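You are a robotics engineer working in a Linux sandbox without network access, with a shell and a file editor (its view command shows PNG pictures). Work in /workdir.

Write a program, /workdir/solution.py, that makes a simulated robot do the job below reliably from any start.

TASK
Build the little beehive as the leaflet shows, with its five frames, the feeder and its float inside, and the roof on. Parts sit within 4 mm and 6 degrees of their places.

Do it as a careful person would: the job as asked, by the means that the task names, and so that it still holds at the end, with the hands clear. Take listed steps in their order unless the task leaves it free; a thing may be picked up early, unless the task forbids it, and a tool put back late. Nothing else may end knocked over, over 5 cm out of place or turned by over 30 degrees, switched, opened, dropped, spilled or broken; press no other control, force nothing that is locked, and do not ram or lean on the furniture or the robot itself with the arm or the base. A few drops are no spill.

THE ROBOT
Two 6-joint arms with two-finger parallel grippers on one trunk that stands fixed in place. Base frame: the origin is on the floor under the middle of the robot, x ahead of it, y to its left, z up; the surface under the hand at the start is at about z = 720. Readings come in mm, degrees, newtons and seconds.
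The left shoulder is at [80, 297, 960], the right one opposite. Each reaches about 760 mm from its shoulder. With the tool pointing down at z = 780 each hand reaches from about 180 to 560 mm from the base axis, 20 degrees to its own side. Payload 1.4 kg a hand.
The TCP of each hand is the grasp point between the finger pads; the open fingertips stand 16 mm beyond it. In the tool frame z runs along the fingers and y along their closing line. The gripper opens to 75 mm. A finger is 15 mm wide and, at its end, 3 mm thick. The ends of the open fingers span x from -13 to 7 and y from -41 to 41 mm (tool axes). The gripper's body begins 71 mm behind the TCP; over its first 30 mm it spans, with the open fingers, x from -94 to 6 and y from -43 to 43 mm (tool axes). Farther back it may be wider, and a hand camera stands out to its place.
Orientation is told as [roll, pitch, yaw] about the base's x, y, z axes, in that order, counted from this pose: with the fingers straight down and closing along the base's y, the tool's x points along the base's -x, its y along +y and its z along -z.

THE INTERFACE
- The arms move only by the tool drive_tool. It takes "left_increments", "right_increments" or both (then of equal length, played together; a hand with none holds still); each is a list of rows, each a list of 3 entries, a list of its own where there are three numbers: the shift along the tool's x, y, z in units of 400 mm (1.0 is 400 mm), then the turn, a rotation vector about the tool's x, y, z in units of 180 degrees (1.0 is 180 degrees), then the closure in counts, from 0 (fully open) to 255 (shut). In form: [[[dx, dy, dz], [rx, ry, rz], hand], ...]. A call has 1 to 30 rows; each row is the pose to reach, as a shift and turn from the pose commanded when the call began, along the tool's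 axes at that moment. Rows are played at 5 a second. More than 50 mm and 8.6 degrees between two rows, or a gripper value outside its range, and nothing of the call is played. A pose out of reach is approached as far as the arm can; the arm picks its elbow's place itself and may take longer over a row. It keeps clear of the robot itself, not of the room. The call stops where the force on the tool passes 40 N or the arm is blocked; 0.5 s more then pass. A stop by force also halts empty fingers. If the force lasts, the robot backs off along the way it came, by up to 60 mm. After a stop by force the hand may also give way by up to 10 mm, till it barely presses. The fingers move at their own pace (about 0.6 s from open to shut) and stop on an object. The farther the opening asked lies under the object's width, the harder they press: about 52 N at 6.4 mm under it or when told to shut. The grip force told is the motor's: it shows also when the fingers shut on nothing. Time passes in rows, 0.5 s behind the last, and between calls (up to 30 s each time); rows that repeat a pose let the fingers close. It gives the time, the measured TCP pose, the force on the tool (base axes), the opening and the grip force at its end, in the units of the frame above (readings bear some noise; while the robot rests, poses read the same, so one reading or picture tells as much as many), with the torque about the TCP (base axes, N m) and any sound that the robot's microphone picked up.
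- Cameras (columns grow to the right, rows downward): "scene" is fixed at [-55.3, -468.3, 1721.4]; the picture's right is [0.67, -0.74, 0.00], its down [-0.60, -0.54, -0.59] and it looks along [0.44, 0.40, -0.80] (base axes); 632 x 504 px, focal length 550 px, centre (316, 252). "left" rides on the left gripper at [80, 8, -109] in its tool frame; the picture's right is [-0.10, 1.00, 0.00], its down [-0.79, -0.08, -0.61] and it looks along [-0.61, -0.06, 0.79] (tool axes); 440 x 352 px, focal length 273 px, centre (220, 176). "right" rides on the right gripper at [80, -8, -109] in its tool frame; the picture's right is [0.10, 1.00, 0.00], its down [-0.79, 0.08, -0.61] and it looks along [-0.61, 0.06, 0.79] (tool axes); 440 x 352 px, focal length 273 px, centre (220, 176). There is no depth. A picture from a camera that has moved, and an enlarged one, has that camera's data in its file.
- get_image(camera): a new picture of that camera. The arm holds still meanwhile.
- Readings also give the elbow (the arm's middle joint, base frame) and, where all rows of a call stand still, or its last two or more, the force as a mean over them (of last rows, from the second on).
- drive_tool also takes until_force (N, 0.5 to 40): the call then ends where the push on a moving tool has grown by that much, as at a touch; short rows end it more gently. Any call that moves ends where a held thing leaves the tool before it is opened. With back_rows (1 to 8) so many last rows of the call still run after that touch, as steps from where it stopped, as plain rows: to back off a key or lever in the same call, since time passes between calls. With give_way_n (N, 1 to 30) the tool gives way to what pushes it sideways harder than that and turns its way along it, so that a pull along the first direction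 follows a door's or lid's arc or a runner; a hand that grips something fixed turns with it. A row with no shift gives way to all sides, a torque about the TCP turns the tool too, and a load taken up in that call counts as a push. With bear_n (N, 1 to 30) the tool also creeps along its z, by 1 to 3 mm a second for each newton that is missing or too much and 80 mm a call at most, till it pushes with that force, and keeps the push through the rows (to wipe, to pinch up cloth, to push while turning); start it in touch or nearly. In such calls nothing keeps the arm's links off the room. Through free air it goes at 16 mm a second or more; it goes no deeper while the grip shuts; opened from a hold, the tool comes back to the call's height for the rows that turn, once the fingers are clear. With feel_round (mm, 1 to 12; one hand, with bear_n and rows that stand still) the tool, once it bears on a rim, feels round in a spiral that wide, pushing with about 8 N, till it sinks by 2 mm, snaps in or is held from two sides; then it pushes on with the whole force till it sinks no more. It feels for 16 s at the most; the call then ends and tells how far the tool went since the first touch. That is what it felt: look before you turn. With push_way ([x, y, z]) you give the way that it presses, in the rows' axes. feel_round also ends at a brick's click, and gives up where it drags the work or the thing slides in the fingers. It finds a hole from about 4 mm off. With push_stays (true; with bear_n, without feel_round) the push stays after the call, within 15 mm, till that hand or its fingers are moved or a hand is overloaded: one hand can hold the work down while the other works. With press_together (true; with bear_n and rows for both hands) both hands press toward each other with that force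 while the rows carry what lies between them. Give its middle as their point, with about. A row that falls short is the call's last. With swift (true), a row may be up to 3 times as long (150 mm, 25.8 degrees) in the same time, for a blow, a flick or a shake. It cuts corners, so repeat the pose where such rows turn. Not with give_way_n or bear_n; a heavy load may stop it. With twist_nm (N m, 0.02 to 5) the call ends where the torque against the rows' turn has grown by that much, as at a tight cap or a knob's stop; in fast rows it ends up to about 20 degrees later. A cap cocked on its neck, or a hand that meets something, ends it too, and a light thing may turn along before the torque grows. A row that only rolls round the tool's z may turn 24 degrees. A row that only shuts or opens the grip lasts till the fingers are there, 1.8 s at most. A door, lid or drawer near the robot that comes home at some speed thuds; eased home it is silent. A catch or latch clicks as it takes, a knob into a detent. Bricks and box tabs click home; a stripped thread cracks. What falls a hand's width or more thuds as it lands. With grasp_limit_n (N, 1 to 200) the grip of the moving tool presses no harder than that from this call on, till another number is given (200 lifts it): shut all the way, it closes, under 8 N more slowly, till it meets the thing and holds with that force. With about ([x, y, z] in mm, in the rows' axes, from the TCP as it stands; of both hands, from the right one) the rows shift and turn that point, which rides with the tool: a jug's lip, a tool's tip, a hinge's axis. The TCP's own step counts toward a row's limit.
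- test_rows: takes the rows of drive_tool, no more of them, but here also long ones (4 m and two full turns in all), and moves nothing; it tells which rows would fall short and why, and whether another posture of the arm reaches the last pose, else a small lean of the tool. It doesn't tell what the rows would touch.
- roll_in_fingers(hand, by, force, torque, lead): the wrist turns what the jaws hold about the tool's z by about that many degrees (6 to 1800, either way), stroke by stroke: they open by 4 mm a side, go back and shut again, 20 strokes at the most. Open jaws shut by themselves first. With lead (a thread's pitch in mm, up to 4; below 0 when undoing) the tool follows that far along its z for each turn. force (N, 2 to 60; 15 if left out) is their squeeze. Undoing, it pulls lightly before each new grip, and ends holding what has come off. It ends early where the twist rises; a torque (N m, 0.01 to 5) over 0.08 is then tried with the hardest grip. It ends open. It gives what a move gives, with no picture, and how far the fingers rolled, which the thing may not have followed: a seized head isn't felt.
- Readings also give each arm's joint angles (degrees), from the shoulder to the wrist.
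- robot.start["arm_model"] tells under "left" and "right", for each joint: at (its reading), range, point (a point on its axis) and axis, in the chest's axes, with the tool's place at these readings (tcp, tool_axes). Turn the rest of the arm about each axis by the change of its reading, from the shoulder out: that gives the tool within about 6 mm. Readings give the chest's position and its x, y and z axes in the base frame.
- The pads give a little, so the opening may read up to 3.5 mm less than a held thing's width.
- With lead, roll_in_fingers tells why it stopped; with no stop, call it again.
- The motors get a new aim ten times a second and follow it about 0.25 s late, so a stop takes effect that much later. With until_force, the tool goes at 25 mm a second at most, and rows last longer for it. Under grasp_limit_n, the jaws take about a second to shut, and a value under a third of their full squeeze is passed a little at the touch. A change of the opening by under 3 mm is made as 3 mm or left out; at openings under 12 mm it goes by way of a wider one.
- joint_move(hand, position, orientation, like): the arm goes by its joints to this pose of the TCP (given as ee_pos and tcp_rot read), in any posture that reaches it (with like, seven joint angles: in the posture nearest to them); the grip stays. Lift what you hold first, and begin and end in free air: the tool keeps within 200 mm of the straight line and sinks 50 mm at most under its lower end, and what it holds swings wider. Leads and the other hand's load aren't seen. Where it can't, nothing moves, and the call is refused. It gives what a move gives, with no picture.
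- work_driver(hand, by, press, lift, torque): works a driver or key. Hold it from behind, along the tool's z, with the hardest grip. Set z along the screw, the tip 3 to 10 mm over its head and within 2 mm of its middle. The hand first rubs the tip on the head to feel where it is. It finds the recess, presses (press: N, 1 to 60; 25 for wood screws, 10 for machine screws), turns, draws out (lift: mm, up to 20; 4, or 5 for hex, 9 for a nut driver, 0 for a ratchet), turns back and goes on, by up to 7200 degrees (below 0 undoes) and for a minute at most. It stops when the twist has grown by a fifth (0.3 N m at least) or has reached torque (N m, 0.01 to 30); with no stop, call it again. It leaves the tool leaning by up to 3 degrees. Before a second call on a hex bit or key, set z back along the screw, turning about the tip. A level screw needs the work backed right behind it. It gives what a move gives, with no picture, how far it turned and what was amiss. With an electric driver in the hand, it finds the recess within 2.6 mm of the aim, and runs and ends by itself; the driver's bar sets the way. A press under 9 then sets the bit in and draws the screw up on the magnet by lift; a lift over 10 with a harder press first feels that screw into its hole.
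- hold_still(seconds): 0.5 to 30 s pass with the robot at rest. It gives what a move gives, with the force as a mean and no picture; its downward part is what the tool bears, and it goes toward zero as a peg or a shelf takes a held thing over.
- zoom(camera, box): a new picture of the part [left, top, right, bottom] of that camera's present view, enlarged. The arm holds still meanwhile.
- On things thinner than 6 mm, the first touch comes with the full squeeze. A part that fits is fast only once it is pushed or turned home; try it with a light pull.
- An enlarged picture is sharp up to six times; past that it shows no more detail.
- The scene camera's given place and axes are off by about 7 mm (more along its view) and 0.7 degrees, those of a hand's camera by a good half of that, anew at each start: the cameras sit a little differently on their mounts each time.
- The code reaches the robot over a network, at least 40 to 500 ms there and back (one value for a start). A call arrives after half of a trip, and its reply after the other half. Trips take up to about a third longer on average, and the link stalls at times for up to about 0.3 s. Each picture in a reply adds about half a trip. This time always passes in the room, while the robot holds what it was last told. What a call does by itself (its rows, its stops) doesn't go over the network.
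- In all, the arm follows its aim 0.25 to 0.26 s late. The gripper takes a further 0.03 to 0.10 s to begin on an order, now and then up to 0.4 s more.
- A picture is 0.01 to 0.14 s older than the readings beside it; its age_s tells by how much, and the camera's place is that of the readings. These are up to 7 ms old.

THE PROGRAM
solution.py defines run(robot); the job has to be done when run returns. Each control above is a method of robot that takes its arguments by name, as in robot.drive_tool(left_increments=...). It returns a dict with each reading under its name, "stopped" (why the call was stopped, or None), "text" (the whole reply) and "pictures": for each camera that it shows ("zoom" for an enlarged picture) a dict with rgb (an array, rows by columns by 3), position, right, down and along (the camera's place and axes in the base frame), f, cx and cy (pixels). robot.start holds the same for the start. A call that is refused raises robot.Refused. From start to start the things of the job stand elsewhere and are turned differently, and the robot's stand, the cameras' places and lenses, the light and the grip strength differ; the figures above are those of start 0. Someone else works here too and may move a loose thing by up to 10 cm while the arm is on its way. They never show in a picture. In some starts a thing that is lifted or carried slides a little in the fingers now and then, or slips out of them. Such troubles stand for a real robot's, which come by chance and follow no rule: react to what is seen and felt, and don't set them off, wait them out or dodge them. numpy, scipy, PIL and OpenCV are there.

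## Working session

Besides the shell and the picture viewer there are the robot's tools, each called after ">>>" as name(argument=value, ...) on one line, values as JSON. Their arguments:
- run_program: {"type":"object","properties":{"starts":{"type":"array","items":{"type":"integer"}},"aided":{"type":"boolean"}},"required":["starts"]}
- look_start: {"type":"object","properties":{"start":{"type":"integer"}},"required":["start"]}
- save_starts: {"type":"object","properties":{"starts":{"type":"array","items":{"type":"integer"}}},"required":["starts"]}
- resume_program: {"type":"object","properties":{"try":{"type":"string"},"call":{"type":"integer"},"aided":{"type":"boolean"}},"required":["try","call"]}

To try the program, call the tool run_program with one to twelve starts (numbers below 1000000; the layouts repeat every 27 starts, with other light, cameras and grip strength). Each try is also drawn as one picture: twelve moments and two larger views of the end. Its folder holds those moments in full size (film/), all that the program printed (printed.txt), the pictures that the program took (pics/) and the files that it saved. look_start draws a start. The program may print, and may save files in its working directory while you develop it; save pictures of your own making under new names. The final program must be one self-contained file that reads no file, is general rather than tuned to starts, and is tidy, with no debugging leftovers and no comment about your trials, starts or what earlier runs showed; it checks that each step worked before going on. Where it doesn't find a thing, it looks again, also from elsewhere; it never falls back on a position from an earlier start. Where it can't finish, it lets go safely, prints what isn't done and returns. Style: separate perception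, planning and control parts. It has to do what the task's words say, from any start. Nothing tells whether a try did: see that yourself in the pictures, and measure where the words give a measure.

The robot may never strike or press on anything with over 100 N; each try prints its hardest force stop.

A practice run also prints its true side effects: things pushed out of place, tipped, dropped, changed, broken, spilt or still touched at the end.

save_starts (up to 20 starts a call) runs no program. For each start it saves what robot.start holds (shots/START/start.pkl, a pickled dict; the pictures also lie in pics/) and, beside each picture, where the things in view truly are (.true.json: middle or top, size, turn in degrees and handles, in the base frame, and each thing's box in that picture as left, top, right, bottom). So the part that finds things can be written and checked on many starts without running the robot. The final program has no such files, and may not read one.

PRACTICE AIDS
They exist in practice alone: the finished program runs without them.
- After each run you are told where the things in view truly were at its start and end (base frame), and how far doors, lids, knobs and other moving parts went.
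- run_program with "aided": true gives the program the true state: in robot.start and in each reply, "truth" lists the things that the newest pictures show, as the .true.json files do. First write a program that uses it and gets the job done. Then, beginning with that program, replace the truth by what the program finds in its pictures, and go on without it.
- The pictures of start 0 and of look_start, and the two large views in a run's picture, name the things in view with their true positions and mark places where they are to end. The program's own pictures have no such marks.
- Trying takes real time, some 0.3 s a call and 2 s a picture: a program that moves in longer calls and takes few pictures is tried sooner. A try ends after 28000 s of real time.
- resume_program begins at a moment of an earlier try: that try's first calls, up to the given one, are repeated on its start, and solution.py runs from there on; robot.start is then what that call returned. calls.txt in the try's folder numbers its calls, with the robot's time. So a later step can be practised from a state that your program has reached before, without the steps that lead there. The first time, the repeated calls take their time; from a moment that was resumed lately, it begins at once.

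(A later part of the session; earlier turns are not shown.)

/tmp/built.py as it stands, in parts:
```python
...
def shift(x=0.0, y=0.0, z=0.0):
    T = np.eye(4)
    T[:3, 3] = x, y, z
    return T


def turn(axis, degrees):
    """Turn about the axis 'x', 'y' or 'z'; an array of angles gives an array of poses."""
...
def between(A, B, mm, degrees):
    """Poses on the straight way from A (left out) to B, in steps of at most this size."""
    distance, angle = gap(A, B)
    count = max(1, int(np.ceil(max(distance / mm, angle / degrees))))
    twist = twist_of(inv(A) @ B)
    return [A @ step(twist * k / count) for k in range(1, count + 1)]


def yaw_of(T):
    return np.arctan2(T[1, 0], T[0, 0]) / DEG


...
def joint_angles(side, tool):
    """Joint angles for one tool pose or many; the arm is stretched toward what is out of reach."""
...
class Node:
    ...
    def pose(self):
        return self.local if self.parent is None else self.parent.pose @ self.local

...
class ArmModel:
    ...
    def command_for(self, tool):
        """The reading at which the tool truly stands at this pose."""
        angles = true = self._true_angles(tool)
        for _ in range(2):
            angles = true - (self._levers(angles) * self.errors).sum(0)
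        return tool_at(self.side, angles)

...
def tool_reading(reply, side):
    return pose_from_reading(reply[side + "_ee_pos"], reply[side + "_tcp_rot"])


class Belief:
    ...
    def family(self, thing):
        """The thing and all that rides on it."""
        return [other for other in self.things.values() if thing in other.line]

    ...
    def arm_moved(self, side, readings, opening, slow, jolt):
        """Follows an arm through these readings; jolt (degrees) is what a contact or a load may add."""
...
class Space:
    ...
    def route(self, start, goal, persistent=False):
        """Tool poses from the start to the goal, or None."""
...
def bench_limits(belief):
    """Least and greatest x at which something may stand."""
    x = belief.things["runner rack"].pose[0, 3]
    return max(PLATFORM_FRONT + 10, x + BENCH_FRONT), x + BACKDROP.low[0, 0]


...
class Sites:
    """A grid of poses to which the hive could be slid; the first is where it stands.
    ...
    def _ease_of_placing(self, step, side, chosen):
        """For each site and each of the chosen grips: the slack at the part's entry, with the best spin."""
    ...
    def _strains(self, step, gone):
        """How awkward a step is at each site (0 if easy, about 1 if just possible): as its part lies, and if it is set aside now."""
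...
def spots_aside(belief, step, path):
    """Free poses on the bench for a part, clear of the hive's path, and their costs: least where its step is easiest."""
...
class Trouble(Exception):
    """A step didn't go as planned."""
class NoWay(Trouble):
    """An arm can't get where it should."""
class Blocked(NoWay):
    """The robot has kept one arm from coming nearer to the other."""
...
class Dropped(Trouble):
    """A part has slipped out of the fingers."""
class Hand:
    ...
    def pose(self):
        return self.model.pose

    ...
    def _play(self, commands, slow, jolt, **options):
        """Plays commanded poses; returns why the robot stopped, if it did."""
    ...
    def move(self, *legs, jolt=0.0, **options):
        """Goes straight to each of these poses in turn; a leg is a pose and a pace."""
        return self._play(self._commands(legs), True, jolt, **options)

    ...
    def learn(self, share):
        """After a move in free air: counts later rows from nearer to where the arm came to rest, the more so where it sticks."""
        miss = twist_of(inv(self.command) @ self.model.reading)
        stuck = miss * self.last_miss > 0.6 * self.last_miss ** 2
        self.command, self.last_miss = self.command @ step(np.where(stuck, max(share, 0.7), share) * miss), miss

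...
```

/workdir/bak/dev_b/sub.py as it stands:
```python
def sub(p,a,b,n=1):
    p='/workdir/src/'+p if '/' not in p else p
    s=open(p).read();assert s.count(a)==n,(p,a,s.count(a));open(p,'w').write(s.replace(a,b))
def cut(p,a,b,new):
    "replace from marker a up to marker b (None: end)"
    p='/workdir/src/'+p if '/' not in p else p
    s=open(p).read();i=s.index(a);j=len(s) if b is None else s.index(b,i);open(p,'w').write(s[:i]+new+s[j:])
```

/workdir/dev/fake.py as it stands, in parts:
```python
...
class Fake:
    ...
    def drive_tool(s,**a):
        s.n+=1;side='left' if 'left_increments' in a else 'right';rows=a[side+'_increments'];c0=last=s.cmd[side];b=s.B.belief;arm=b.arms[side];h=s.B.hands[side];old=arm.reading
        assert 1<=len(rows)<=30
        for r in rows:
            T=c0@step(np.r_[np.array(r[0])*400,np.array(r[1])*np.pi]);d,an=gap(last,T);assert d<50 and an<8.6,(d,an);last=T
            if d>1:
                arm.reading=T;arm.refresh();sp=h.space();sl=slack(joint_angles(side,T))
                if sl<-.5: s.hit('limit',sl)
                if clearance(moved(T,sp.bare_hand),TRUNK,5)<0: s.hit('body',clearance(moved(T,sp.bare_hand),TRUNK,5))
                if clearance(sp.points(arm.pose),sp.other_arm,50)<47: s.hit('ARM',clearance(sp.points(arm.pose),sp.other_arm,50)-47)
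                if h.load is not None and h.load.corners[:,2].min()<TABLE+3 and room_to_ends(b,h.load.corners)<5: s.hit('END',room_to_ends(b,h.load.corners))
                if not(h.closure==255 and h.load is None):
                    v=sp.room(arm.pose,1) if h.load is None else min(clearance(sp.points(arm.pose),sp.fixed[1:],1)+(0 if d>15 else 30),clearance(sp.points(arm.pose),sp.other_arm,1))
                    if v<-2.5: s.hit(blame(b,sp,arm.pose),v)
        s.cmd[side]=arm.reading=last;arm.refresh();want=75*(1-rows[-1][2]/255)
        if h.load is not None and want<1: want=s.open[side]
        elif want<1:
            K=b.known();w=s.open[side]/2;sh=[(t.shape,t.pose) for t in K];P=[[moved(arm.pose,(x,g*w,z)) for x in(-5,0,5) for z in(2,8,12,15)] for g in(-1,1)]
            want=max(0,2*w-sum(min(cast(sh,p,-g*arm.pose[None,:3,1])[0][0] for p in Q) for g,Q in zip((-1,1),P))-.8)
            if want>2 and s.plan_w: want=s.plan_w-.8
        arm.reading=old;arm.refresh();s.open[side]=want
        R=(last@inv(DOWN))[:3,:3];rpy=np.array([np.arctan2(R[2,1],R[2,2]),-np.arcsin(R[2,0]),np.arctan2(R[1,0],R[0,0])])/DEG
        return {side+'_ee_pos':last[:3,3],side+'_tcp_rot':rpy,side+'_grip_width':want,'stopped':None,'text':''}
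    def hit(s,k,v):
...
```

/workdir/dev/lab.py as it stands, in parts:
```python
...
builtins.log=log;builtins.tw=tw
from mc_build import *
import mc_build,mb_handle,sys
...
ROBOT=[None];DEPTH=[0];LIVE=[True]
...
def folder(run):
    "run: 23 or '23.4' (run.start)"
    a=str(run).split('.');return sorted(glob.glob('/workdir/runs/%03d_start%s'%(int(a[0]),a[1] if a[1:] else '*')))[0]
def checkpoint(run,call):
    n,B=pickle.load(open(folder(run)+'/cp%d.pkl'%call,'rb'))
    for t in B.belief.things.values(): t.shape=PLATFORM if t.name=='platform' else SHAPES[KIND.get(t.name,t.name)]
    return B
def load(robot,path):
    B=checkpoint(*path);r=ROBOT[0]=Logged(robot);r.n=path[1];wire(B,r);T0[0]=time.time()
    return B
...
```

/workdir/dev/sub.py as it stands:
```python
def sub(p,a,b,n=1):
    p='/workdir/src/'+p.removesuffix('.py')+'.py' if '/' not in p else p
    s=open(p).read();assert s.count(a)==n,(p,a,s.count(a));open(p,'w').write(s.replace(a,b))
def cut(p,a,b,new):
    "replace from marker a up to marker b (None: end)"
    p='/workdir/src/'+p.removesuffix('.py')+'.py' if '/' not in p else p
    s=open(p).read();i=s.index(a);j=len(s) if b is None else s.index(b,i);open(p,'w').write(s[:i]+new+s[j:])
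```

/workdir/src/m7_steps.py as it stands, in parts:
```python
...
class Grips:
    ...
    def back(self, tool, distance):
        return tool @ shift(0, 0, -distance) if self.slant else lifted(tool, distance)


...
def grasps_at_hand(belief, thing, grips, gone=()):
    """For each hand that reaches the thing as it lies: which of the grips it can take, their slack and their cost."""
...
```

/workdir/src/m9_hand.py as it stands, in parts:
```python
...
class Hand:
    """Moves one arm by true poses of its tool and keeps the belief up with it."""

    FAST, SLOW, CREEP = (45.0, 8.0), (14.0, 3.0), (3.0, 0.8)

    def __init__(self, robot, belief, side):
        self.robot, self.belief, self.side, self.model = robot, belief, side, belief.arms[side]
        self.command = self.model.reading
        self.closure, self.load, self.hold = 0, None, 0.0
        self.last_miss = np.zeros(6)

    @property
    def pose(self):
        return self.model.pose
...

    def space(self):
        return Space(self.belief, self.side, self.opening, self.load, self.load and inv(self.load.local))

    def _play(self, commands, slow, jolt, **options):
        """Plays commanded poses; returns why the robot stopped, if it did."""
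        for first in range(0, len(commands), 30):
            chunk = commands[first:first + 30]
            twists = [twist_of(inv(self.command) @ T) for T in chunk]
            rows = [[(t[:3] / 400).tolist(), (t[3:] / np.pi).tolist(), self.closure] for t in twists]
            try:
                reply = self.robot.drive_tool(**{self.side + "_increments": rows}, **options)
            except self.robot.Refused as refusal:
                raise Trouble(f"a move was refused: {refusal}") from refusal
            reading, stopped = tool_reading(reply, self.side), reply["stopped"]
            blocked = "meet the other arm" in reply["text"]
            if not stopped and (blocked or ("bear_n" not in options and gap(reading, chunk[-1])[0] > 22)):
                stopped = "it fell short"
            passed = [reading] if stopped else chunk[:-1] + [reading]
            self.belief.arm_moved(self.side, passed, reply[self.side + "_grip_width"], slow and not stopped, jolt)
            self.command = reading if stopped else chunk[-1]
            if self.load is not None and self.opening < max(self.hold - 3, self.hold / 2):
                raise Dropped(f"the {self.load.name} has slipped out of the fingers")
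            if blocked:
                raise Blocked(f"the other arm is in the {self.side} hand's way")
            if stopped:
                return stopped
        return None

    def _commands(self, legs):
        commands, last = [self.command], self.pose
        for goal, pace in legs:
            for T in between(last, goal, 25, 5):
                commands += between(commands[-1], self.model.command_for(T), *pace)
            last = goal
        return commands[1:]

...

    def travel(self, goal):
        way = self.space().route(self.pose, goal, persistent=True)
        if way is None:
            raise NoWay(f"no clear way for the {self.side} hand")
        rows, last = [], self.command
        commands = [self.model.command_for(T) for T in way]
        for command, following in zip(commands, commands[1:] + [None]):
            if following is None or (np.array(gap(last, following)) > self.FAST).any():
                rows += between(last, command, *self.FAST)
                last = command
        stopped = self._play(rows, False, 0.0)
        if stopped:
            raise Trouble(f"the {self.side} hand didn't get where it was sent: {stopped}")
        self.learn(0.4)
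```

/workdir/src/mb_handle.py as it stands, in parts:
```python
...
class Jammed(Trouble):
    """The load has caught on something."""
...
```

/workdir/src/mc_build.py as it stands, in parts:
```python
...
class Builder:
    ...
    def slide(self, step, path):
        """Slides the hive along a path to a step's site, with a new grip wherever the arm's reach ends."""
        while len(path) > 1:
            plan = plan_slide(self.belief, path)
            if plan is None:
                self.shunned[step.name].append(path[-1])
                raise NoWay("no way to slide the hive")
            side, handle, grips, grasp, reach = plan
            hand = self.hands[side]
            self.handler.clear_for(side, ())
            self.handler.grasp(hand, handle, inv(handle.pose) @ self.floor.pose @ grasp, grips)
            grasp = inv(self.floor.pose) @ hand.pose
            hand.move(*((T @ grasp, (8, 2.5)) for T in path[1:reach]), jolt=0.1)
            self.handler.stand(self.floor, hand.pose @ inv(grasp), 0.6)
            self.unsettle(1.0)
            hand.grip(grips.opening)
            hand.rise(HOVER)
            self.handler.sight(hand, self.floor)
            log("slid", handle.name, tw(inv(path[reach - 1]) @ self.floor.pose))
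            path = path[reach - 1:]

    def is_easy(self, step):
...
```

```bash
cd /workdir; cat src/m3_belief.py; sed -n 60,159p src/m1_base.py
```

```text
from m2_shapes import *

# ======================================================================================
# Perception 1: the belief. One Kalman filter holds the poses of all things and cameras and
# the errors of both arms, so that every picture improves all of them.
# ======================================================================================


def spread(mm, degrees):
    """Standard deviations of a twist; each argument is one number or three."""
    return np.r_[np.broadcast_to(mm, 3), np.broadcast_to(degrees, 3) * DEG]


class Node:
    """A pose that is counted from a parent: another node, an arm's tool, or the base frame (None)."""

    def __init__(self, name, shape, parent, local, index):
        self.name, self.shape, self.parent, self.local, self.index = name, shape, parent, local, index
        self.lost = False

    @property
    def pose(self):
        return self.local if self.parent is None else self.parent.pose @ self.local

    @property
    def middle(self):
        return moved(self.pose, self.shape.middle)

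    @property
    def corners(self):
        return moved(self.pose, self.shape.corners)

    @property
    def line(self):
        """This node and the nodes that it rides on."""
        return [self] + (self.parent.line if isinstance(self.parent, Node) else [])

    def jacobian(self, size):
        J = np.zeros((6, size)) if self.parent is None else self.parent.jacobian(size)
        J[:, self.index] += adjoint(self.pose)
        return J


class ArmModel:
    """Where an arm truly is, given its reading: offsets, sag and backlash of its joints."""

    # Rows: fixed offset, sag under the hand's weight, backlash, and a rest that changes as the arm moves.
    EXPECTED = np.array([[0] * 6, [0, 0.4, 0, 1.5, 2.0, 1.0], [0, 0, 0, 0.1, 0.1, 0.05], [0] * 6])
    SPREAD = np.array([[2.0] * 6, [0, 0.8, 0.8, 1.2, 1.5, 1.5], [0, 0.05, 0.05, 0.08, 0.08, 0.08], [0.11] + [0.08] * 5])
    PAN_PLAY = 0.16
    HAND_MASS_AT = (-40, 0, -110)
    USUAL_LEVERS = np.array([0, 1.3, 1.1, 0.25, 0, 0])

    def __init__(self, belief, side, reading, mount):
        self.side, self.name = side, side
        self.base = belief.add_node(side + " base", None, None, shift(*SHOULDER[side]), spread(5, 1.0))
        self.errors, self.index = self.EXPECTED.copy(), belief.add_states(self.SPREAD.ravel())
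        self.mount = mount
        self.camera = belief.add_node(side + " camera", None, self, mount, spread(3, 0.4))
        self.reading, self.opening = reading, 75.0
        self.refresh()

    def refresh(self):
        angles = joint_angles(self.side, self.reading)
        self.levers = self._levers(angles)
        self.links = link_poses(self.base.pose, angles + (self.levers * self.errors).sum(0))
        self.pose = self.links[-1]

    def _levers(self, angles):
        """How much each kind of error counts in each joint in this posture."""
        links = link_poses(np.eye(4), angles)
        mass = moved(links[-1], self.HAND_MASS_AT)
        torque = np.array([(mass - T[:3, 3])[:2] @ T[1::-1, "xyz".index(axis)].dot(np.diag([1, -1])) for T, (_, axis) in zip(links, JOINTS)])
        return np.array([np.ones(6), torque / 300, np.tanh(torque / 3), np.ones(6)])

    def _true_angles(self, tools):
        return joint_angles(self.side, shift(*SHOULDER[self.side]) @ inv(self.base.pose) @ np.asarray(tools))

    def command_for(self, tool):
        """The reading at which the tool truly stands at this pose."""
        angles = true = self._true_angles(tool)
        for _ in range(2):
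            angles = true - (self._levers(angles) * self.errors).sum(0)
        return tool_at(self.side, angles)

    def slack(self, tools):
        """How many degrees the tightest joint has left at one true tool pose or many."""
        true = self._true_angles(tools)
        return np.minimum(slack(true - self.errors[0] - self.USUAL_LEVERS * self.errors[1]), slack(true) + 3)

    def jacobian(self, size):
        J = self.base.jacobian(size)
        axes = np.array([adjoint(T)[:, 3 + "xyz".index(axis)] for T, (_, axis) in zip(self.links, JOINTS)]).T
        J[:, self.index] += np.tile(axes, 4) * self.levers.ravel() * DEG
        return J

    def shapes(self):
        return hand_shapes(self.pose, self.opening) + [(shape, self.links[k]) for k, shape in LINKS.items()]


def camera_pose(picture):
    T = shift(*picture["position"])
    u, _, v = np.linalg.svd(np.array([picture["right"], picture["down"], picture["along"]]).T)
    T[:3, :3] = u @ v
    return T


def tool_reading(reply, side):
    return pose_from_reading(reply[side + "_ee_pos"], reply[side + "_tcp_rot"])


class Belief:
    IN_RACK = spread((0.7, 0.3, 0.2), (0.3, 0.05, 0.1))

    def __init__(self, start):
        self.cov = np.zeros((0, 0))
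        self.nodes, self.things, self.arms = [], {}, {}
        pictures = start["pictures"]
        self.cameras = {"scene": self.add_node("scene camera", None, None, camera_pose(pictures["scene"]), spread(6, 0.6))}
        for side in SIDES:
            reading = tool_reading(start, side)
            self.arms[side] = ArmModel(self, side, reading, inv(reading) @ camera_pose(pictures[side]))
            self.cameras[side] = self.arms[side].camera
        self._pin([self.cameras["scene"]] + [arm.base for arm in self.arms.values()])
        self.things["platform"] = self.add_node("platform", PLATFORM, None, np.eye(4), spread((5, 0, 0), 0))
        for name in (*RACKS, *LOOSE):
            root = self.things[name] = self.add_node(name, SHAPES[name], None, np.eye(4), np.zeros(6))
            root.lost = True
            for part, kind, y in RACKS.get(name, ()):
                self.things[part] = self.add_node(part, SHAPES[kind], root, shift(0, y, RACK_SEAT), self.IN_RACK)

    def _pin(self, nodes):
        """Pictures tell only how things stand to each other, so these nodes' mean place on the floor is taken as given."""
        D = sum((adjoint(shift(*-node.pose[:3, 3])) @ node.jacobian(len(self.cov)))[:2] for node in nodes)
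        self.cov -= self.cov @ D.T @ np.linalg.solve(D @ self.cov @ D.T, D @ self.cov)

    def add_states(self, deviations):
        old = len(self.cov)
        self.cov = np.pad(self.cov, (0, len(deviations)))
        self.cov[old:, old:] = np.diag(np.square(deviations))
        return slice(old, len(self.cov))

    def add_node(self, name, shape, parent, local, deviations):
        self.nodes.append(Node(name, shape, parent, local, self.add_states(deviations)))
        return self.nodes[-1]

    def known(self):
        return [thing for thing in self.things.values() if not any(node.lost for node in thing.line)]

    def family(self, thing):
        """The thing and all that rides on it."""
        return [other for other in self.things.values() if thing in other.line]

    def put(self, thing, parent, local, deviations):
        """Sets a thing at a new pose, forgetting what was known of it."""
        thing.parent, thing.local, thing.lost = parent, local, False
        self.cov[thing.index] = self.cov[:, thing.index] = 0
        self.loosen(thing, deviations)

    def lose(self, thing):
        thing.lost = True

    def reverse(self, thing):
        """The thing is the other way round."""
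        F = np.eye(len(self.cov))
        F[thing.index, thing.index] = adjoint(turn("z", 180))
        self.cov, thing.local = F @ self.cov @ F.T, thing.local @ turn("z", 180)

    def loosen(self, node, deviations, frame=np.eye(4)):
        """The node may have moved by this much along and about a frame that is given in its own axes."""
        A = adjoint(frame)
        self.cov[node.index, node.index] += A @ np.diag(np.square(deviations)) @ A.T

    def loosen_alike(self, things, deviation):
        """These things may all have made the same shift, of about this vector (base frame) either way."""
        change = np.zeros(len(self.cov))
        for thing in things:
            change[thing.index][:3] = deviation @ thing.pose[:3, :3]
        self.cov += np.outer(change, change)

    def attach(self, thing, parent):
        """From now on the thing moves with this parent."""
        F, pose = np.eye(len(self.cov)), thing.pose
        F[thing.index] = adjoint(inv(pose)) @ self.relative(thing, parent)
        self.cov = F @ self.cov @ F.T
        thing.parent, thing.local = parent, pose if parent is None else inv(parent.pose) @ pose

    def correct(self, change):
        for node in self.nodes:
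            node.local = node.local @ step(change[node.index])
        for arm in self.arms.values():
            arm.errors = arm.errors + change[arm.index].reshape(4, 6)
            arm.refresh()

    def snapshot(self):
        return (self.cov.copy(), [(node.parent, node.local, node.lost) for node in self.nodes],
                [arm.errors.copy() for arm in self.arms.values()])

    def restore(self, snapshot):
        self.cov = snapshot[0].copy()
        for node, state in zip(self.nodes, snapshot[1]):
            node.parent, node.local, node.lost = state
        for arm, errors in zip(self.arms.values(), snapshot[2]):
            arm.errors = errors.copy()
            arm.refresh()

    def arm_moved(self, side, readings, opening, slow, jolt):
        """Follows an arm through these readings; jolt (degrees) is what a contact or a load may add."""
        arm = self.arms[side]
        travel = np.diff(joint_angles(side, np.array([arm.reading, *readings])), axis=0)
        keep = np.exp(-np.abs(travel).sum(0) / 15 - 0.03 * (0.5 + np.abs(travel).sum()))
        play = arm.errors[3, 0]
        for pan in travel[:, 0]:
            play = np.clip(play - pan, -arm.PAN_PLAY, arm.PAN_PLAY)
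        keep[0] = 0.8 * np.exp(-np.abs(travel[:, 0]).sum() / 0.4)
        arm.errors[3] *= keep
        arm.errors[3, 0] = 0.8 * play if slow else 0.0
        rest = slice(arm.index.stop - 6, arm.index.stop)
        self.cov[rest] *= keep[:, None]
        self.cov[:, rest] *= keep
        self.cov[rest, rest] += np.diag(arm.SPREAD[3] ** 2 * (1 - keep ** 2) + jolt ** 2)
        arm.reading, arm.opening = readings[-1], opening
        arm.refresh()

    def relative(self, thing, other):
        """How the thing's pose as seen from the other node (a twist in the base frame) changes with the states."""
        return thing.jacobian(len(self.cov)) - (0 if other is None else other.jacobian(len(self.cov)))

    def observe(self, thing, other, expected, deviations, frame=np.eye(4)):
        """The thing is known to stand so, counted from the other node; an infinite deviation says nothing."""
        known = np.isfinite(deviations)
        A = adjoint(inv(frame))[known]
        D = A @ adjoint(inv(thing.pose)) @ self.relative(thing, other)
        gain = self.cov @ D.T @ np.linalg.inv(D @ self.cov @ D.T + np.diag(deviations[known] ** 2))
        self.correct(gain @ A @ twist_of(inv(thing.pose) @ other.pose @ expected))
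        self.cov -= gain @ D @ self.cov
        self.cov = (self.cov + self.cov.T) / 2

    def doubt(self, thing, other):
        """Largest standard deviation (mm) of the thing's corners as seen from the other node."""
        D = adjoint(inv(thing.pose)) @ self.relative(thing, other)
        A = np.array([adjoint(shift(*-corner))[:3] for corner in thing.shape.corners]) @ D
        return float(np.sqrt(np.einsum("cin,nm,cim->ci", A, self.cov, A, optimize=True).max()))

    def robot_shapes(self):
        return TRUNK[1:] + [part for arm in self.arms.values() for part in arm.shapes()]
def inv(T):
    out = np.eye(4)
    out[:3, :3] = T[:3, :3].T
    out[:3, 3] = -T[:3, 3] @ T[:3, :3]
    return out


def moved(T, points):
    return np.asarray(points, float) @ T[:3, :3].T + T[:3, 3]


def adjoint(T):
    """Takes a twist in the axes of T to one in the base frame."""
    R, (x, y, z) = T[:3, :3], T[:3, 3]
    A = np.zeros((6, 6))
    A[:3, :3] = A[3:, 3:] = R
    A[:3, 3:] = np.array([[0, -z, y], [z, 0, -x], [-y, x, 0]]) @ R
    return A


def gap(A, B):
    """Distance (mm) and angle (degrees) between two poses."""
    twist = twist_of(inv(A) @ B)
    return np.linalg.norm(twist[:3]), np.linalg.norm(twist[3:]) / DEG


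def between(A, B, mm, degrees):
    """Poses on the straight way from A (left out) to B, in steps of at most this size."""
    distance, angle = gap(A, B)
    count = max(1, int(np.ceil(max(distance / mm, angle / degrees))))
    twist = twist_of(inv(A) @ B)
    return [A @ step(twist * k / count) for k in range(1, count + 1)]


def yaw_of(T):
    return np.arctan2(T[1, 0], T[0, 0]) / DEG


def on_table(x, y, yaw=0.0):
    """A pose on the table; arrays give an array of poses."""
    T = turn("z", yaw)
    T[..., 0, 3], T[..., 1, 3], T[..., 2, 3] = x, y, TABLE
    return T


def lifted(T, height):
    return shift(0, 0, height) @ T


DOWN = turn("y", 180)


def pose_from_reading(position, rpy):
    return shift(*position) @ turn("z", rpy[2]) @ turn("y", rpy[1]) @ turn("x", rpy[0]) @ DOWN


# The arm: each joint as (offset from the one before, axis); the fingers lie beside the roll axis.
UPPER_ARM, FOREARM, ELBOW_OFFSET, WRIST, HAND, HAND_OFFSET = 264.0, 245.0, 60.0, 73.9, 166.5, 44.0
JOINTS = (((0, 0, 0), "z"), ((20, 0, 0), "y"), ((0, 0, UPPER_ARM), "y"),
          ((-ELBOW_OFFSET, 0, FOREARM), "y"), ((0, 0, WRIST), "x"), ((0, 0, 0), "z"))
SHOULDER = {"left": np.array([60.0, 300.0, 960.0]), "right": np.array([60.0, -300.0, 960.0])}
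JOINT_LOW = np.array([-110.0, -88.0, 26.0, -88.0, -88.0, -118.0])
JOINT_HIGH = np.array([110.0, 118.0, 175.0, 88.0, 88.0, 118.0])


def link_poses(base, angles):
    """The poses of the six links and, last, of the tool."""
    poses = [base]
    for (offset, axis), angle in zip(JOINTS, angles):
        poses.append(poses[-1] @ shift(*offset) @ turn(axis, angle))
    return poses[1:] + [poses[-1] @ shift(HAND_OFFSET, 0, HAND)]


def tool_at(side, angles):
    return link_poses(shift(*SHOULDER[side]), angles)[-1]


def joint_angles(side, tool):
    """Joint angles for one tool pose or many; the arm is stretched toward what is out of reach."""
    across, fingers, position = (np.moveaxis(tool[..., :3, k], -1, 0) for k in (0, 2, 3))
    x, y, z = (position[k] - HAND * fingers[k] - HAND_OFFSET * across[k] - SHOULDER[side][k] for k in range(3))
    pan = np.arctan2(y, x)
    cos, sin = np.cos(pan), np.sin(pan)
    swing = np.arcsin(np.clip(sin * fingers[0] - cos * fingers[1], -1, 1))
    pitch = np.arctan2(cos * fingers[0] + sin * fingers[1], fingers[2]) % (2 * np.pi)
    out = np.hypot(x, y) - JOINTS[1][0][0] - WRIST * np.sin(pitch)
    up = z - WRIST * np.cos(pitch)
    lower = np.hypot(FOREARM, ELBOW_OFFSET)
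    bend = np.arccos(np.clip((out ** 2 + up ** 2 - UPPER_ARM ** 2 - lower ** 2) / (2 * UPPER_ARM * lower), -1, 1))
    lift = np.arctan2(out, up) - np.arctan2(lower * np.sin(bend), UPPER_ARM + lower * np.cos(bend))
    elbow = bend + np.arctan2(ELBOW_OFFSET, FOREARM)
    radial, sideways = cos * across[0] + sin * across[1], cos * across[1] - sin * across[0]
    roll = np.arctan2(np.cos(swing) * sideways + np.sin(swing) * (np.sin(pitch) * radial + np.cos(pitch) * across[2]),
                      np.cos(pitch) * radial - np.sin(pitch) * across[2])
    return np.stack([pan, lift, elbow, pitch - lift - elbow, swing, roll], -1) / DEG


def slack(angles):
    """How many degrees the tightest joint has left; the elbow's last ones count half, as they add little reach."""
    return np.minimum((angles - JOINT_LOW) * [1, 1, 0.5, 1, 1, 1], JOINT_HIGH - angles).min(-1)
```

```bash
cd /workdir/dev; cat > t31.py <<'EOF'
"t31.py RUN first last: commanded rows against readings"
from lab import *
class U(pickle.Unpickler):
    def persistent_load(s,p): return None
o=open(folder(sys.argv[1])+'/ops.bin','rb');a,b=map(int,sys.argv[2:4])
while True:
    try: n,cls,name,A,k,truth=U(o).load()
    except EOFError: break
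    if name=='arm_moved' and a<=n<=b:
        side,P=A[0],A[1];r=P[-1]
        print(n,side,len(P),'read',r[:3,3].round(1),'j',joint_angles(side,r).round(1),'prev-row j',joint_angles(side,P[-2]).round(1) if len(P)>1 else '')
print(PARKED['left'][:3,3],joint_angles('left',PARKED['left']))
EOF
OMP_NUM_THREADS=1 python3 t31.py 41.114 342 352; OMP_NUM_THREADS=1 python3 t31.py 41.118 378 388; grep -E "^(37[6-9]|38[0-3]) " ../runs/041_start118/looks.txt | cut -c1-200
```

```text
343 left 3 read [290.6  95.5 851.4] j [-40.1  14.  118.2  38.3  -5.1 -31.1] prev-row j [-40.2  14.1 118.1  38.4  -5.2 -31.1]
344 left 25 read [237.3 135.8 851.5] j [-44.   -0.  134.3  34.5   1.1  11. ] prev-row j [-44.3   0.4 133.9  35.8   1.1  12.6]
345 left 3 read [237.5 135.8 851.8] j [-44.   -0.1 134.3  34.5   0.9  10.5] prev-row j [-44.2  -0.2 134.5  35.9   1.3  14.3]
346 left 4 read [237.4 136.3 889.9] j [-43.6  -5.3 129.7  43.1   0.8   7.9] prev-row j [-44.   -3.4 129.9  42.2   0.9  10.6]
348 left 1 read [ 131.2  593.  1110.8] j [76.  -7.3 83.7 71.4 -0.5  0.7] prev-row j 
349 left 30 read [239.8 133.  893.8] j [-44.   -2.5 126.1  46.3   0.7   9.1] prev-row j [-40.1  -2.8 125.5  46.6   0.5   9.5]
351 left 2 read [238.1 132.8 877.8] j [-44.5  -1.3 128.8  42.4   0.6   9.5] prev-row j [-44.1  -2.1 127.9  44.    0.6   9.6]
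352 left 5 read [238.1 133.5 852. ] j [-44.4   1.4 132.7  35.7   0.6   9.7] prev-row j [-44.4   1.  132.7  36.2   0.5   9.7]
[ 162.68  582.1  1114.17] [70. -5. 80. 75.  0.  0.]
378 left 5 read [446.2 134.5 848.4] j [-23.4  16.8 124.5  -1.9  -3.3 -10.5] prev-row j [-23.3  16.3 124.4  -1.3  -3.2 -10.4]
380 left 3 read [446.4 134.9 848.6] j [-23.4  16.8 124.4  -1.8  -3.3 -10.5] prev-row j [-23.4  16.7 124.5  -1.9  -3.3 -10.5]
381 left 1 read [418.1 119.3 847. ] j [-32.1  15.6 125.1   2.9 -17.7 -18.8] prev-row j 
382 left 3 read [417.  116.  845.1] j [-32.4  16.2 124.5   3.4 -16.9 -17.4] prev-row j [-32.1  15.6 125.1   2.9 -17.7 -18.8]
383 left 4 read [407.2 105.6 875.5] j [-32.4  12.  120.6  12.7 -11.8 -16.3] prev-row j [-32.3  12.4 121.3  10.4 -16.8 -17.4]
385 left 10 read [408.9  92.  995.2] j [-30.1   4.4 102.1  35.6  -1.8 -13.5] prev-row j [-32.2   5.1 102.8  37.3 -11.7 -16.1]
386 left 1 read [ 227.4  604.7 1067.8] j [63.2  5.6 79.5 69.6  3.2 -3.9] prev-row j 
387 left 3 read [ 227.1  605.  1068.3] j [63.3  5.6 79.4 69.6  3.2 -3.8] prev-row j [63.2  5.6 79.5 69.6  3.2 -3.9]
388 left 23 read [351.4 153.9 877.2] j [-25.    7.3 120.9  32.   -1.8 -19.1] prev-row j [-20.6   7.4 118.3  34.1  -1.6 -18. ]
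[ 162.68  582.1  1114.17] [70. -5. 80. 75.  0.  0.]
376 left camera 273 wall rack:0.90/21 back wall:0.80/244 end wall 2:0.81/60 runner rack:0.82/33 runner 1:0.78/117 runner 2:0.93/13 frame 1:0.72/20 frame 2:0.82/25 frame 3:0.84/21 frame 4:0.82/7 floor:
377 drive left 2 [446.7, 136.7, 873.9] [0.7, -0.4, 2.2] 22.3  []
378 drive left 5 [446.2, 134.5, 848.4] [-0.2, 1.5, 3.0] 22.3  []
379 left camera 273 wall rack:0.87/18 back wall:0.70/157 front wall:0.86/55 end wall 2:0.66/38 runner rack:0.81/49 runner 1:0.81/87 floor:0.80/120
380 drive left 3 [446.4, 134.9, 848.6] [-1.0, -0.1, -0.3] 9.2  []
381 drive left 12 [418.1, 119.3, 847.0] [-6.9, 20.8, 10.6] 11.0  []
382 drive left 3 [417.0, 116.0, 845.1] [-2.5, 12.0, 3.8] 23.0  []
383 drive left 4 [407.2, 105.6, 875.5] [-1.4, 5.6, -4.5] 22.3  []
```

```bash
cd /workdir/runs; grep -c "out of reach" 041*/looks.txt | tr '\n' ' '; echo; grep -h "out of reach" 04[01]*/looks.txt | cut -c1-250 | head -20; for d in 041_start*; do grep " slid " $d/log.txt | while read n rest; do echo "${d#041_start} $n $rest | $(awk -v n=$n '$2=="drive" && $1<n' $d/looks.txt | tail -3 | head -1 | cut -c1-90)"; done; done
```

```text
041_start108/looks.txt:0 041_start109/looks.txt:0 041_start110/looks.txt:0 041_start111/looks.txt:0 041_start112/looks.txt:0 041_start113/looks.txt:0 041_start114/looks.txt:1 041_start116/looks.txt:0 041_start117/looks.txt:1 041_start118/looks.txt:0 041_start119/looks.txt:0 041_start121/looks.txt:0 
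345 drive left 3 [237.5, 135.8, 851.8] [1.4, -1.3, 0.2] 22.3  ["left hand out of reach, approached as far as the arm can: row 1 (row 1: the arm can't take that pose from this posture; short by 0.0 mm and 4.0 degrees)"]
128 drive left 11 [445.7, 46.9, 887.7] [0.0, -0.6, 0.7] 9.2  ['left hand out of reach, approached as far as the arm can: row 6 (row 6: the arm would meet the other arm; short by 7.0 mm and 0.0 degrees)']
108 86 slid floor -0.9 -7.5 0.0 0.0 -0.0 -1.0 | 83 drive left 30 [213.3, 178.8, 840.2] [-1.8, 3.4, 1.5] 22.0  []
109 60 slid floor -0.1 5.2 0.0 -0.0 0.0 0.5 | 57 drive left 5 [368.1, 144.7, 838.6] [4.4, -2.6, -1.1] 21.9  []
109 210 slid floor -11.1 5.5 0.0 0.0 -0.0 3.7 | 207 drive left 14 [487.8, 96.7, 839.4] [-3.6, 1.7, -0.8] 21.9  []
109 372 slid end wall 1 -0.1 4.1 0.1 0.0 -0.0 2.4 | 369 drive left 5 [298.9, -4.9, 850.5] [2.3, -3.8, 1.5] 9.4  []
110 63 slid floor -4.9 -2.6 0.0 0.0 0.0 -1.4 | 60 drive left 6 [457.1, 281.8, 834.5] [-4.8, 0.1, -0.5] 21.9  []
110 248 slid end wall 1 0.6 -0.1 0.0 0.0 -0.0 2.7 | 245 drive left 2 [263.8, 146.5, 846.7] [3.3, -2.2, 0.8] 9.4  []
111 96 slid floor 0.3 4.0 0.0 0.0 -0.0 -1.2 | 93 drive left 24 [289.6, -6.4, 841.4] [-1.3, 2.7, -0.9] 21.9  []
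112 63 slid floor -3.6 11.1 -0.0 -0.0 -0.0 1.2 | 60 drive left 2 [362.1, 255.8, 839.7] [6.1, 1.3, 5.7] 22.0  []
113 124 slid floor -4.6 2.5 0.1 0.0 -0.0 1.9 | 121 drive left 15 [410.9, 97.3, 839.5] [5.5, -2.1, 0.4] 22.0  []
114 87 slid floor -2.7 2.5 0.0 0.0 -0.0 2.3 | 84 drive left 3 [363.6, 329.6, 840.2] [-4.3, -1.0, 0.4] 21.9  []
114 286 slid end wall 1 0.3 -7.8 0.0 0.0 0.0 4.0 | 283 drive left 19 [244.5, 136.1, 850.8] [-0.7, -1.4, 2.9] 9.4  []
114 318 slid end wall 2 -3.8 4.7 0.0 0.0 -0.0 4.7 | 315 drive left 10 [293.3, 95.4, 848.2] [3.7, -1.6, 2.1] 9.4  []
114 347 slid end wall 2 1.5 2.2 0.0 -0.0 0.0 5.0 | 344 drive left 25 [237.3, 135.8, 851.5] [0.8, -3.8, 6.4] 9.4  []
114 358 slid end wall 2 1.4 4.7 0.0 -0.0 0.0 3.8 | 355 drive left 5 [231.0, 138.7, 850.9] [-0.8, -1.2, 2.5] 9.4  []
114 391 slid end wall 2 -3.6 -6.6 -0.0 0.0 0.0 -2.1 | 388 drive left 5 [422.5, 148.7, 849.9] [5.4, 3.0, 3.6] 9.4  []
114 794 slid end wall 1 0.4 3.6 -0.0 -0.0 -0.0 -4.5 | 791 drive left 6 [208.6, 145.9, 852.3] [-0.9, 3.5, -1.0] 9.4  []
116 130 slid floor -3.8 12.8 0.0 -0.0 0.0 1.3 | 127 drive left 2 [348.8, 163.7, 837.0] [5.4, -1.6, 1.0] 21.8  []
116 235 slid floor -4.0 9.5 0.0 -0.0 0.0 1.5 | 232 drive left 2 [342.2, 163.6, 837.4] [4.4, 0.5, 1.9] 21.8  []
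116 360 slid end wall 2 -9.1 -0.9 -0.0 0.0 -0.0 -0.1 | 357 drive left 2 [417.8, 152.7, 845.5] [-4.6, 6.2, 5.5] 9.4  []
117 96 slid floor -4.4 -1.7 0.0 -0.0 0.0 -1.3 | 93 drive left 25 [474.0, 231.8, 837.4] [-3.8, 1.4, -0.5] 21.9  []
117 207 slid floor -7.6 16.0 0.1 0.0 -0.0 2.7 | 204 drive left 12 [332.1, 248.2, 838.6] [5.2, 2.5, 1.5] 21.9  []
118 70 slid floor 0.7 2.7 0.0 -0.0 -0.0 0.0 | 67 drive left 24 [337.1, 116.8, 837.8] [-0.3, -1.5, 0.0] 21.9  []
119 86 slid floor -3.3 15.1 0.0 -0.0 -0.0 1.3 | 83 drive left 7 [364.6, 201.0, 837.7] [6.0, -0.8, 4.3] 21.8  []
119 204 slid floor -1.4 14.1 0.0 -0.0 0.0 0.7 | 201 drive left 4 [350.3, 199.9, 837.9] [6.2, 0.2, 4.1] 21.8  []
119 276 slid floor -8.9 2.2 0.1 0.0 0.0 3.5 | 273 drive left 5 [445.9, 173.2, 837.1] [-2.6, 0.4, -0.2] 21.8  []
121 71 slid floor 2.7 -2.8 0.1 -0.0 -0.0 1.1 | 68 drive left 6 [294.0, 44.4, 838.9] [0.0, 0.0, 2.1] 21.9  []
121 175 slid floor -7.6 12.4 0.0 -0.0 0.0 2.0 | 172 drive left 6 [351.2, 263.2, 838.7] [5.9, 3.2, 3.1] 21.9  []
121 259 slid end wall 2 -8.3 -0.6 0.0 0.0 -0.0 -0.1 | 256 drive left 2 [427.7, 252.7, 851.5] [-3.0, 3.5, 0.9] 9.4  []
```

```bash
cd /workdir; mkdir -p bak/src_h; cp src/*.py bak/src_h/; cat > /tmp/e1.py <<'EOF'
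import sys;sys.path.insert(0,'/workdir/dev')
from sub import *
sub('m9_hand','''        self.last_miss = np.zeros(6)
''','''        self.last_miss, self.force = np.zeros(6), np.zeros(3)
''')
sub('m9_hand','''    def space(self):
''','''    @property
    def has_dropped(self):
        return self.load is not None and self.opening < max(self.hold - 3, self.hold / 2)

    def space(self):
''')
cut('m9_hand','            reading, stopped = tool_reading','    def _commands','''            reading, self.force = tool_reading(reply, self.side), np.array(reply[self.side + "_force"])
            stopped = reply["stopped"]
            halted = bool(stopped) or "out of reach" in reply["text"]  # the robot then counts rows from where the arm is
            passed = [reading] if stopped else chunk[:-1] + [reading]
            self.belief.arm_moved(self.side, passed, reply[self.side + "_grip_width"], slow and not stopped, jolt)
            self.command = reading if halted else chunk[-1]
            if self.has_dropped:
                raise Dropped(f"the {self.load.name} has slipped out of the fingers")
            if "meet the other arm" in reply["text"]:
                raise Blocked(f"the other arm is in the {self.side} hand's way")
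            if stopped or ("bear_n" not in options and gap(reading, chunk[-1])[0] > 25):
                return stopped or self.FELL_SHORT
        return None

''')
sub('m9_hand','''    FAST, SLOW, CREEP = (45.0, 8.0), (14.0, 3.0), (3.0, 0.8)
''','''    FAST, SLOW, CREEP = (45.0, 8.0), (14.0, 3.0), (3.0, 0.8)
    FELL_SHORT = "it fell short"
''')
cut('m9_hand','    def travel(self, goal):',None,'''    def drag(self, tools):
        """Leads what the fingers hold over the bench through these poses, aiming ahead by as much as friction holds it back.

        Tells whether it got through; either way the arm ends without strain.
        """
        lead, jammed = np.zeros(3), False  # x, y and yaw
        for goal in tools:
            for _ in range(3):
                aim = shift(*goal[:3, 3] + [*lead[:2], 0]) @ turn("z", lead[2]) @ shift(*-goal[:3, 3]) @ goal
                stopped = self.move((aim, (8, 2.5)), jolt=0.05)
                miss = np.r_[(goal - self.pose)[:2, 3], yaw_of(goal @ inv(self.pose))]
                lead += 0.75 * miss
                if np.hypot(*miss[:2]) < 3 and abs(miss[2]) < 1.5:
                    break
                jammed = stopped or np.hypot(*self.force[:2]) > 13 or abs(lead[2]) > 14
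                if jammed:
                    break
            if jammed:
                break
        self.move((self.pose, self.SLOW))
        return not jammed

    def travel(self, goal):
        for _ in range(2):
            way = self.space().route(self.pose, goal, persistent=True)
            if way is None:
                raise NoWay(f"no clear way for the {self.side} hand")
            rows, last = [], self.command
            commands = [self.model.command_for(T) for T in way]
            for command, following in zip(commands, commands[1:] + [None]):
                if following is None or (np.array(gap(last, following)) > self.FAST).any():
                    rows += between(last, command, *self.FAST)
                    last = command
            stopped = self._play(rows, False, 0.0)
            if not stopped:
                return self.learn(0.4)
            if stopped != self.FELL_SHORT or np.hypot(*self.force[:2]) > 13:
                break
            self.learn(1.0)
        raise Trouble(f"the {self.side} hand didn't get where it was sent: {stopped}")
''')
sub('mc_build','''            hand.move(*((T @ grasp, (8, 2.5)) for T in path[1:reach]), jolt=0.1)
''','''            through = hand.drag([T @ grasp for a, b in itertools.pairwise(path[:reach]) for T in between(a, b, 10, 5.5)])
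''')
sub('mc_build','''            path = path[reach - 1:]
''','''            if not through:
                raise Jammed("the hive has caught on something")
            path = path[reach - 1:]
''')
sub('dev/fake.py' if 0 else '/workdir/dev/fake.py',"'stopped':None,","side+'_force':[0,0,0],'stopped':None,")
sub('/workdir/dev/lab.py',"    return B\ndef load","    for h in B.hands.values(): h.force=np.zeros(3)\n    return B\ndef load")
EOF
python3 /tmp/e1.py; cat > dev/t32.py <<'EOF'
from lab import *
LIVE[0]=False
class R: n=0
ROBOT[0]=R
B=checkpoint('41.114',255);b=B.belief;s=STEP['entrance block'];t=b.things[s.name]
print({n:np.r_[x.pose[:2,3],yaw_of(x.pose)].round() for n,x in b.things.items() if x.parent is None}, bench_limits(b))
steps=STEPS[4:]
S=Sites(b,B.shunned);hive=b.family(B.floor)
d,a=S._strains(s,hive)
print('here',d[0],a[0],'min',d.min(),a.min())
for side in SIDES:
    plain=np.argsort(s.grips.costs)[:36];print(side,S._ease_of_placing(s,side,plain)[0].round())
print([ (x[0],len(x[1])) for x in grasps_at_hand(b,t,ROUGH_GRIPS[s.name])],[ (x[0],len(x[1])) for x in grasps_at_hand(b,t,s.grips)])
spots,costs=spots_aside(b,s,B.floor.pose[None])
for T,c in list(zip(spots,costs))[:12]: print(T[:2,3],round(yaw_of(T)),round(c,1))
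print(sorted(set(map(tuple,spots[:,:2,3].round()))))
EOF
cd dev; OMP_NUM_THREADS=1 python3 t32.py
```

```text
{'platform': array([-3.,  0.,  0.]), 'wall rack': array([372., 452.,  -0.]), 'runner rack': array([372., 368.,   0.]), 'frame rack': array([403.,  27.,  -0.]), 'floor': array([ 333.,  199., -139.]), 'roof': array([ 411., -362.,   36.]), 'crown board': array([367., 745.,  31.]), 'entrance block': array([ 289., -102.,  101.]), 'float': array([208.,  -3., 119.]), 'cork': array([ 242., -102.,   -3.])} (173.0, np.float64(497.04977426408215))
here 0.8 0.0 min 0.0 0.0
left [-22. -22. -33. -inf -inf -33. -42. -inf -42. -inf -17. -26. -26. -17. -inf  -3. -inf  -3.  30. -36. -29. -29.  23.  23. -36.  30. -inf -inf  -9.  -9. -44. -inf -44.
 -39. -inf -39.]
right [ -9.  -9.  -6. -inf -inf  -6.  -6. -inf  -6. -inf  -8.  -9.  -9.  -8. -inf  -6. -inf  -6. -14.  -6.  -6.  -6. -14. -14.  -6. -14. -inf -inf  -6.  -6.  -6. -inf  -6.
  -6. -inf  -6.]
[('left', 14), ('right', 35)] [('left', 1), ('right', 2)]
[ 263. -150.] -169 -147.3
[288. -25.] -124 -145.3
[288. -50.] 101 -142.9
[ 288. -150.] -124 -142.2
[288.   0.] -124 -141.6
[ 238. -150.] -169 -141.5
[ 263. -175.] -169 -141.3
[ 288. -125.] -124 -140.5
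[288. -25.] 101 -139.7
[ 238. -175.] -169 -139.3
[288. -75.] 101 -138.0
[288.   0.] 101 -135.2
[(np.float64(213.0), np.float64(-475.0)), (np.float64(213.0), np.float64(-450.0)), (np.float64(213.0), np.float64(-425.0)), (np.float64(213.0), np.float64(-400.0)), (np.float64(213.0), np.float64(-375.0)), (np.float64(213.0), np.float64(-350.0)), (np.float64(213.0), np.float64(-325.0)), (np.float64(213.0), np.float64(-300.0)), (np.float64(213.0), np.float64(-275.0)), (np.float64(213.0), np.float64(-250.0)), (np.float64(213.0), np.float64(-225.0)), (np.float64(213.0), np.float64(-200.0)), (np.float64(213.0), np.float64(-175.0)), (np.float64(213.0), np.float64(375.0)), (np.float64(213.0), np.float64(400.0)), (np.float64(213.0), np.float64(425.0)), (np.float64(213.0), np.float64(450.0)), (np.float64(213.0), np.float64(475.0)), (np.float64(213.0), np.float64(500.0)), (np.float64(213.0), np.float64(525.0)), (np.float64(213.0), np.float64(550.0)), (np.float64(213.0), np.float64(575.0)), (np.float64(213.0), np.float64(600.0)), (np.float64(213.0), np.float64(625.0)), (np.float64(213.0), np.float64(650.0)), (np.float64(213.0), np.float64(675.0)), (np.float64(213.0), np.float64(700.0)), (np.float64(238.0), np.float64(-500.0)), (np.float64(238.0), np.float64(-475.0)), (np.float64(238.0), np.float64(-450.0)), (np.float64(238.0), np.float64(-425.0)), (np.float64(238.0), np.float64(-325.0)), (np.float64(238.0), np.float64(-300.0)), (np.float64(238.0), np.float64(-275.0)), (np.float64(238.0), np.float64(-250.0)), (np.float64(238.0), np.float64(-225.0)), (np.float64(238.0), np.float64(-200.0)), (np.float64(238.0), np.float64(-175.0)), (np.float64(238.0), np.float64(-150.0)), (np.float64(238.0), np.float64(625.0)), (np.float64(238.0), np.float64(650.0)), (np.float64(263.0), np.float64(-500.0)),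 (np.float64(263.0), np.float64(-475.0)), (np.float64(263.0), np.float64(-450.0)), (np.float64(263.0), np.float64(-300.0)), (np.float64(263.0), np.float64(-275.0)), (np.float64(263.0), np.float64(-250.0)), (np.float64(263.0), np.float64(-225.0)), (np.float64(263.0), np.float64(-200.0)), (np.float64(263.0), np.float64(-175.0)), (np.float64(263.0), np.float64(-150.0)), (np.float64(263.0), np.float64(-25.0)), (np.float64(263.0), np.float64(0.0)), (np.float64(288.0), np.float64(-500.0)), (np.float64(288.0), np.float64(-475.0)), (np.float64(288.0), np.float64(-275.0)), (np.float64(288.0), np.float64(-250.0)), (np.float64(288.0), np.float64(-225.0)), (np.float64(288.0), np.float64(-200.0)), (np.float64(288.0), np.float64(-175.0)), (np.float64(288.0), np.float64(-150.0)), (np.float64(288.0), np.float64(-125.0)), (np.float64(288.0), np.float64(-75.0)), (np.float64(288.0), np.float64(-50.0)), (np.float64(288.0), np.float64(-25.0)), (np.float64(288.0), np.float64(0.0)), (np.float64(313.0), np.float64(-250.0)), (np.float64(313.0), np.float64(-225.0)), (np.float64(463.0), np.float64(-500.0)), (np.float64(463.0), np.float64(650.0)), (np.float64(488.0), np.float64(-500.0)), (np.float64(488.0), np.float64(-475.0)), (np.float64(488.0), np.float64(625.0)), (np.float64(488.0), np.float64(650.0)), (np.float64(488.0), np.float64(675.0))]
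```

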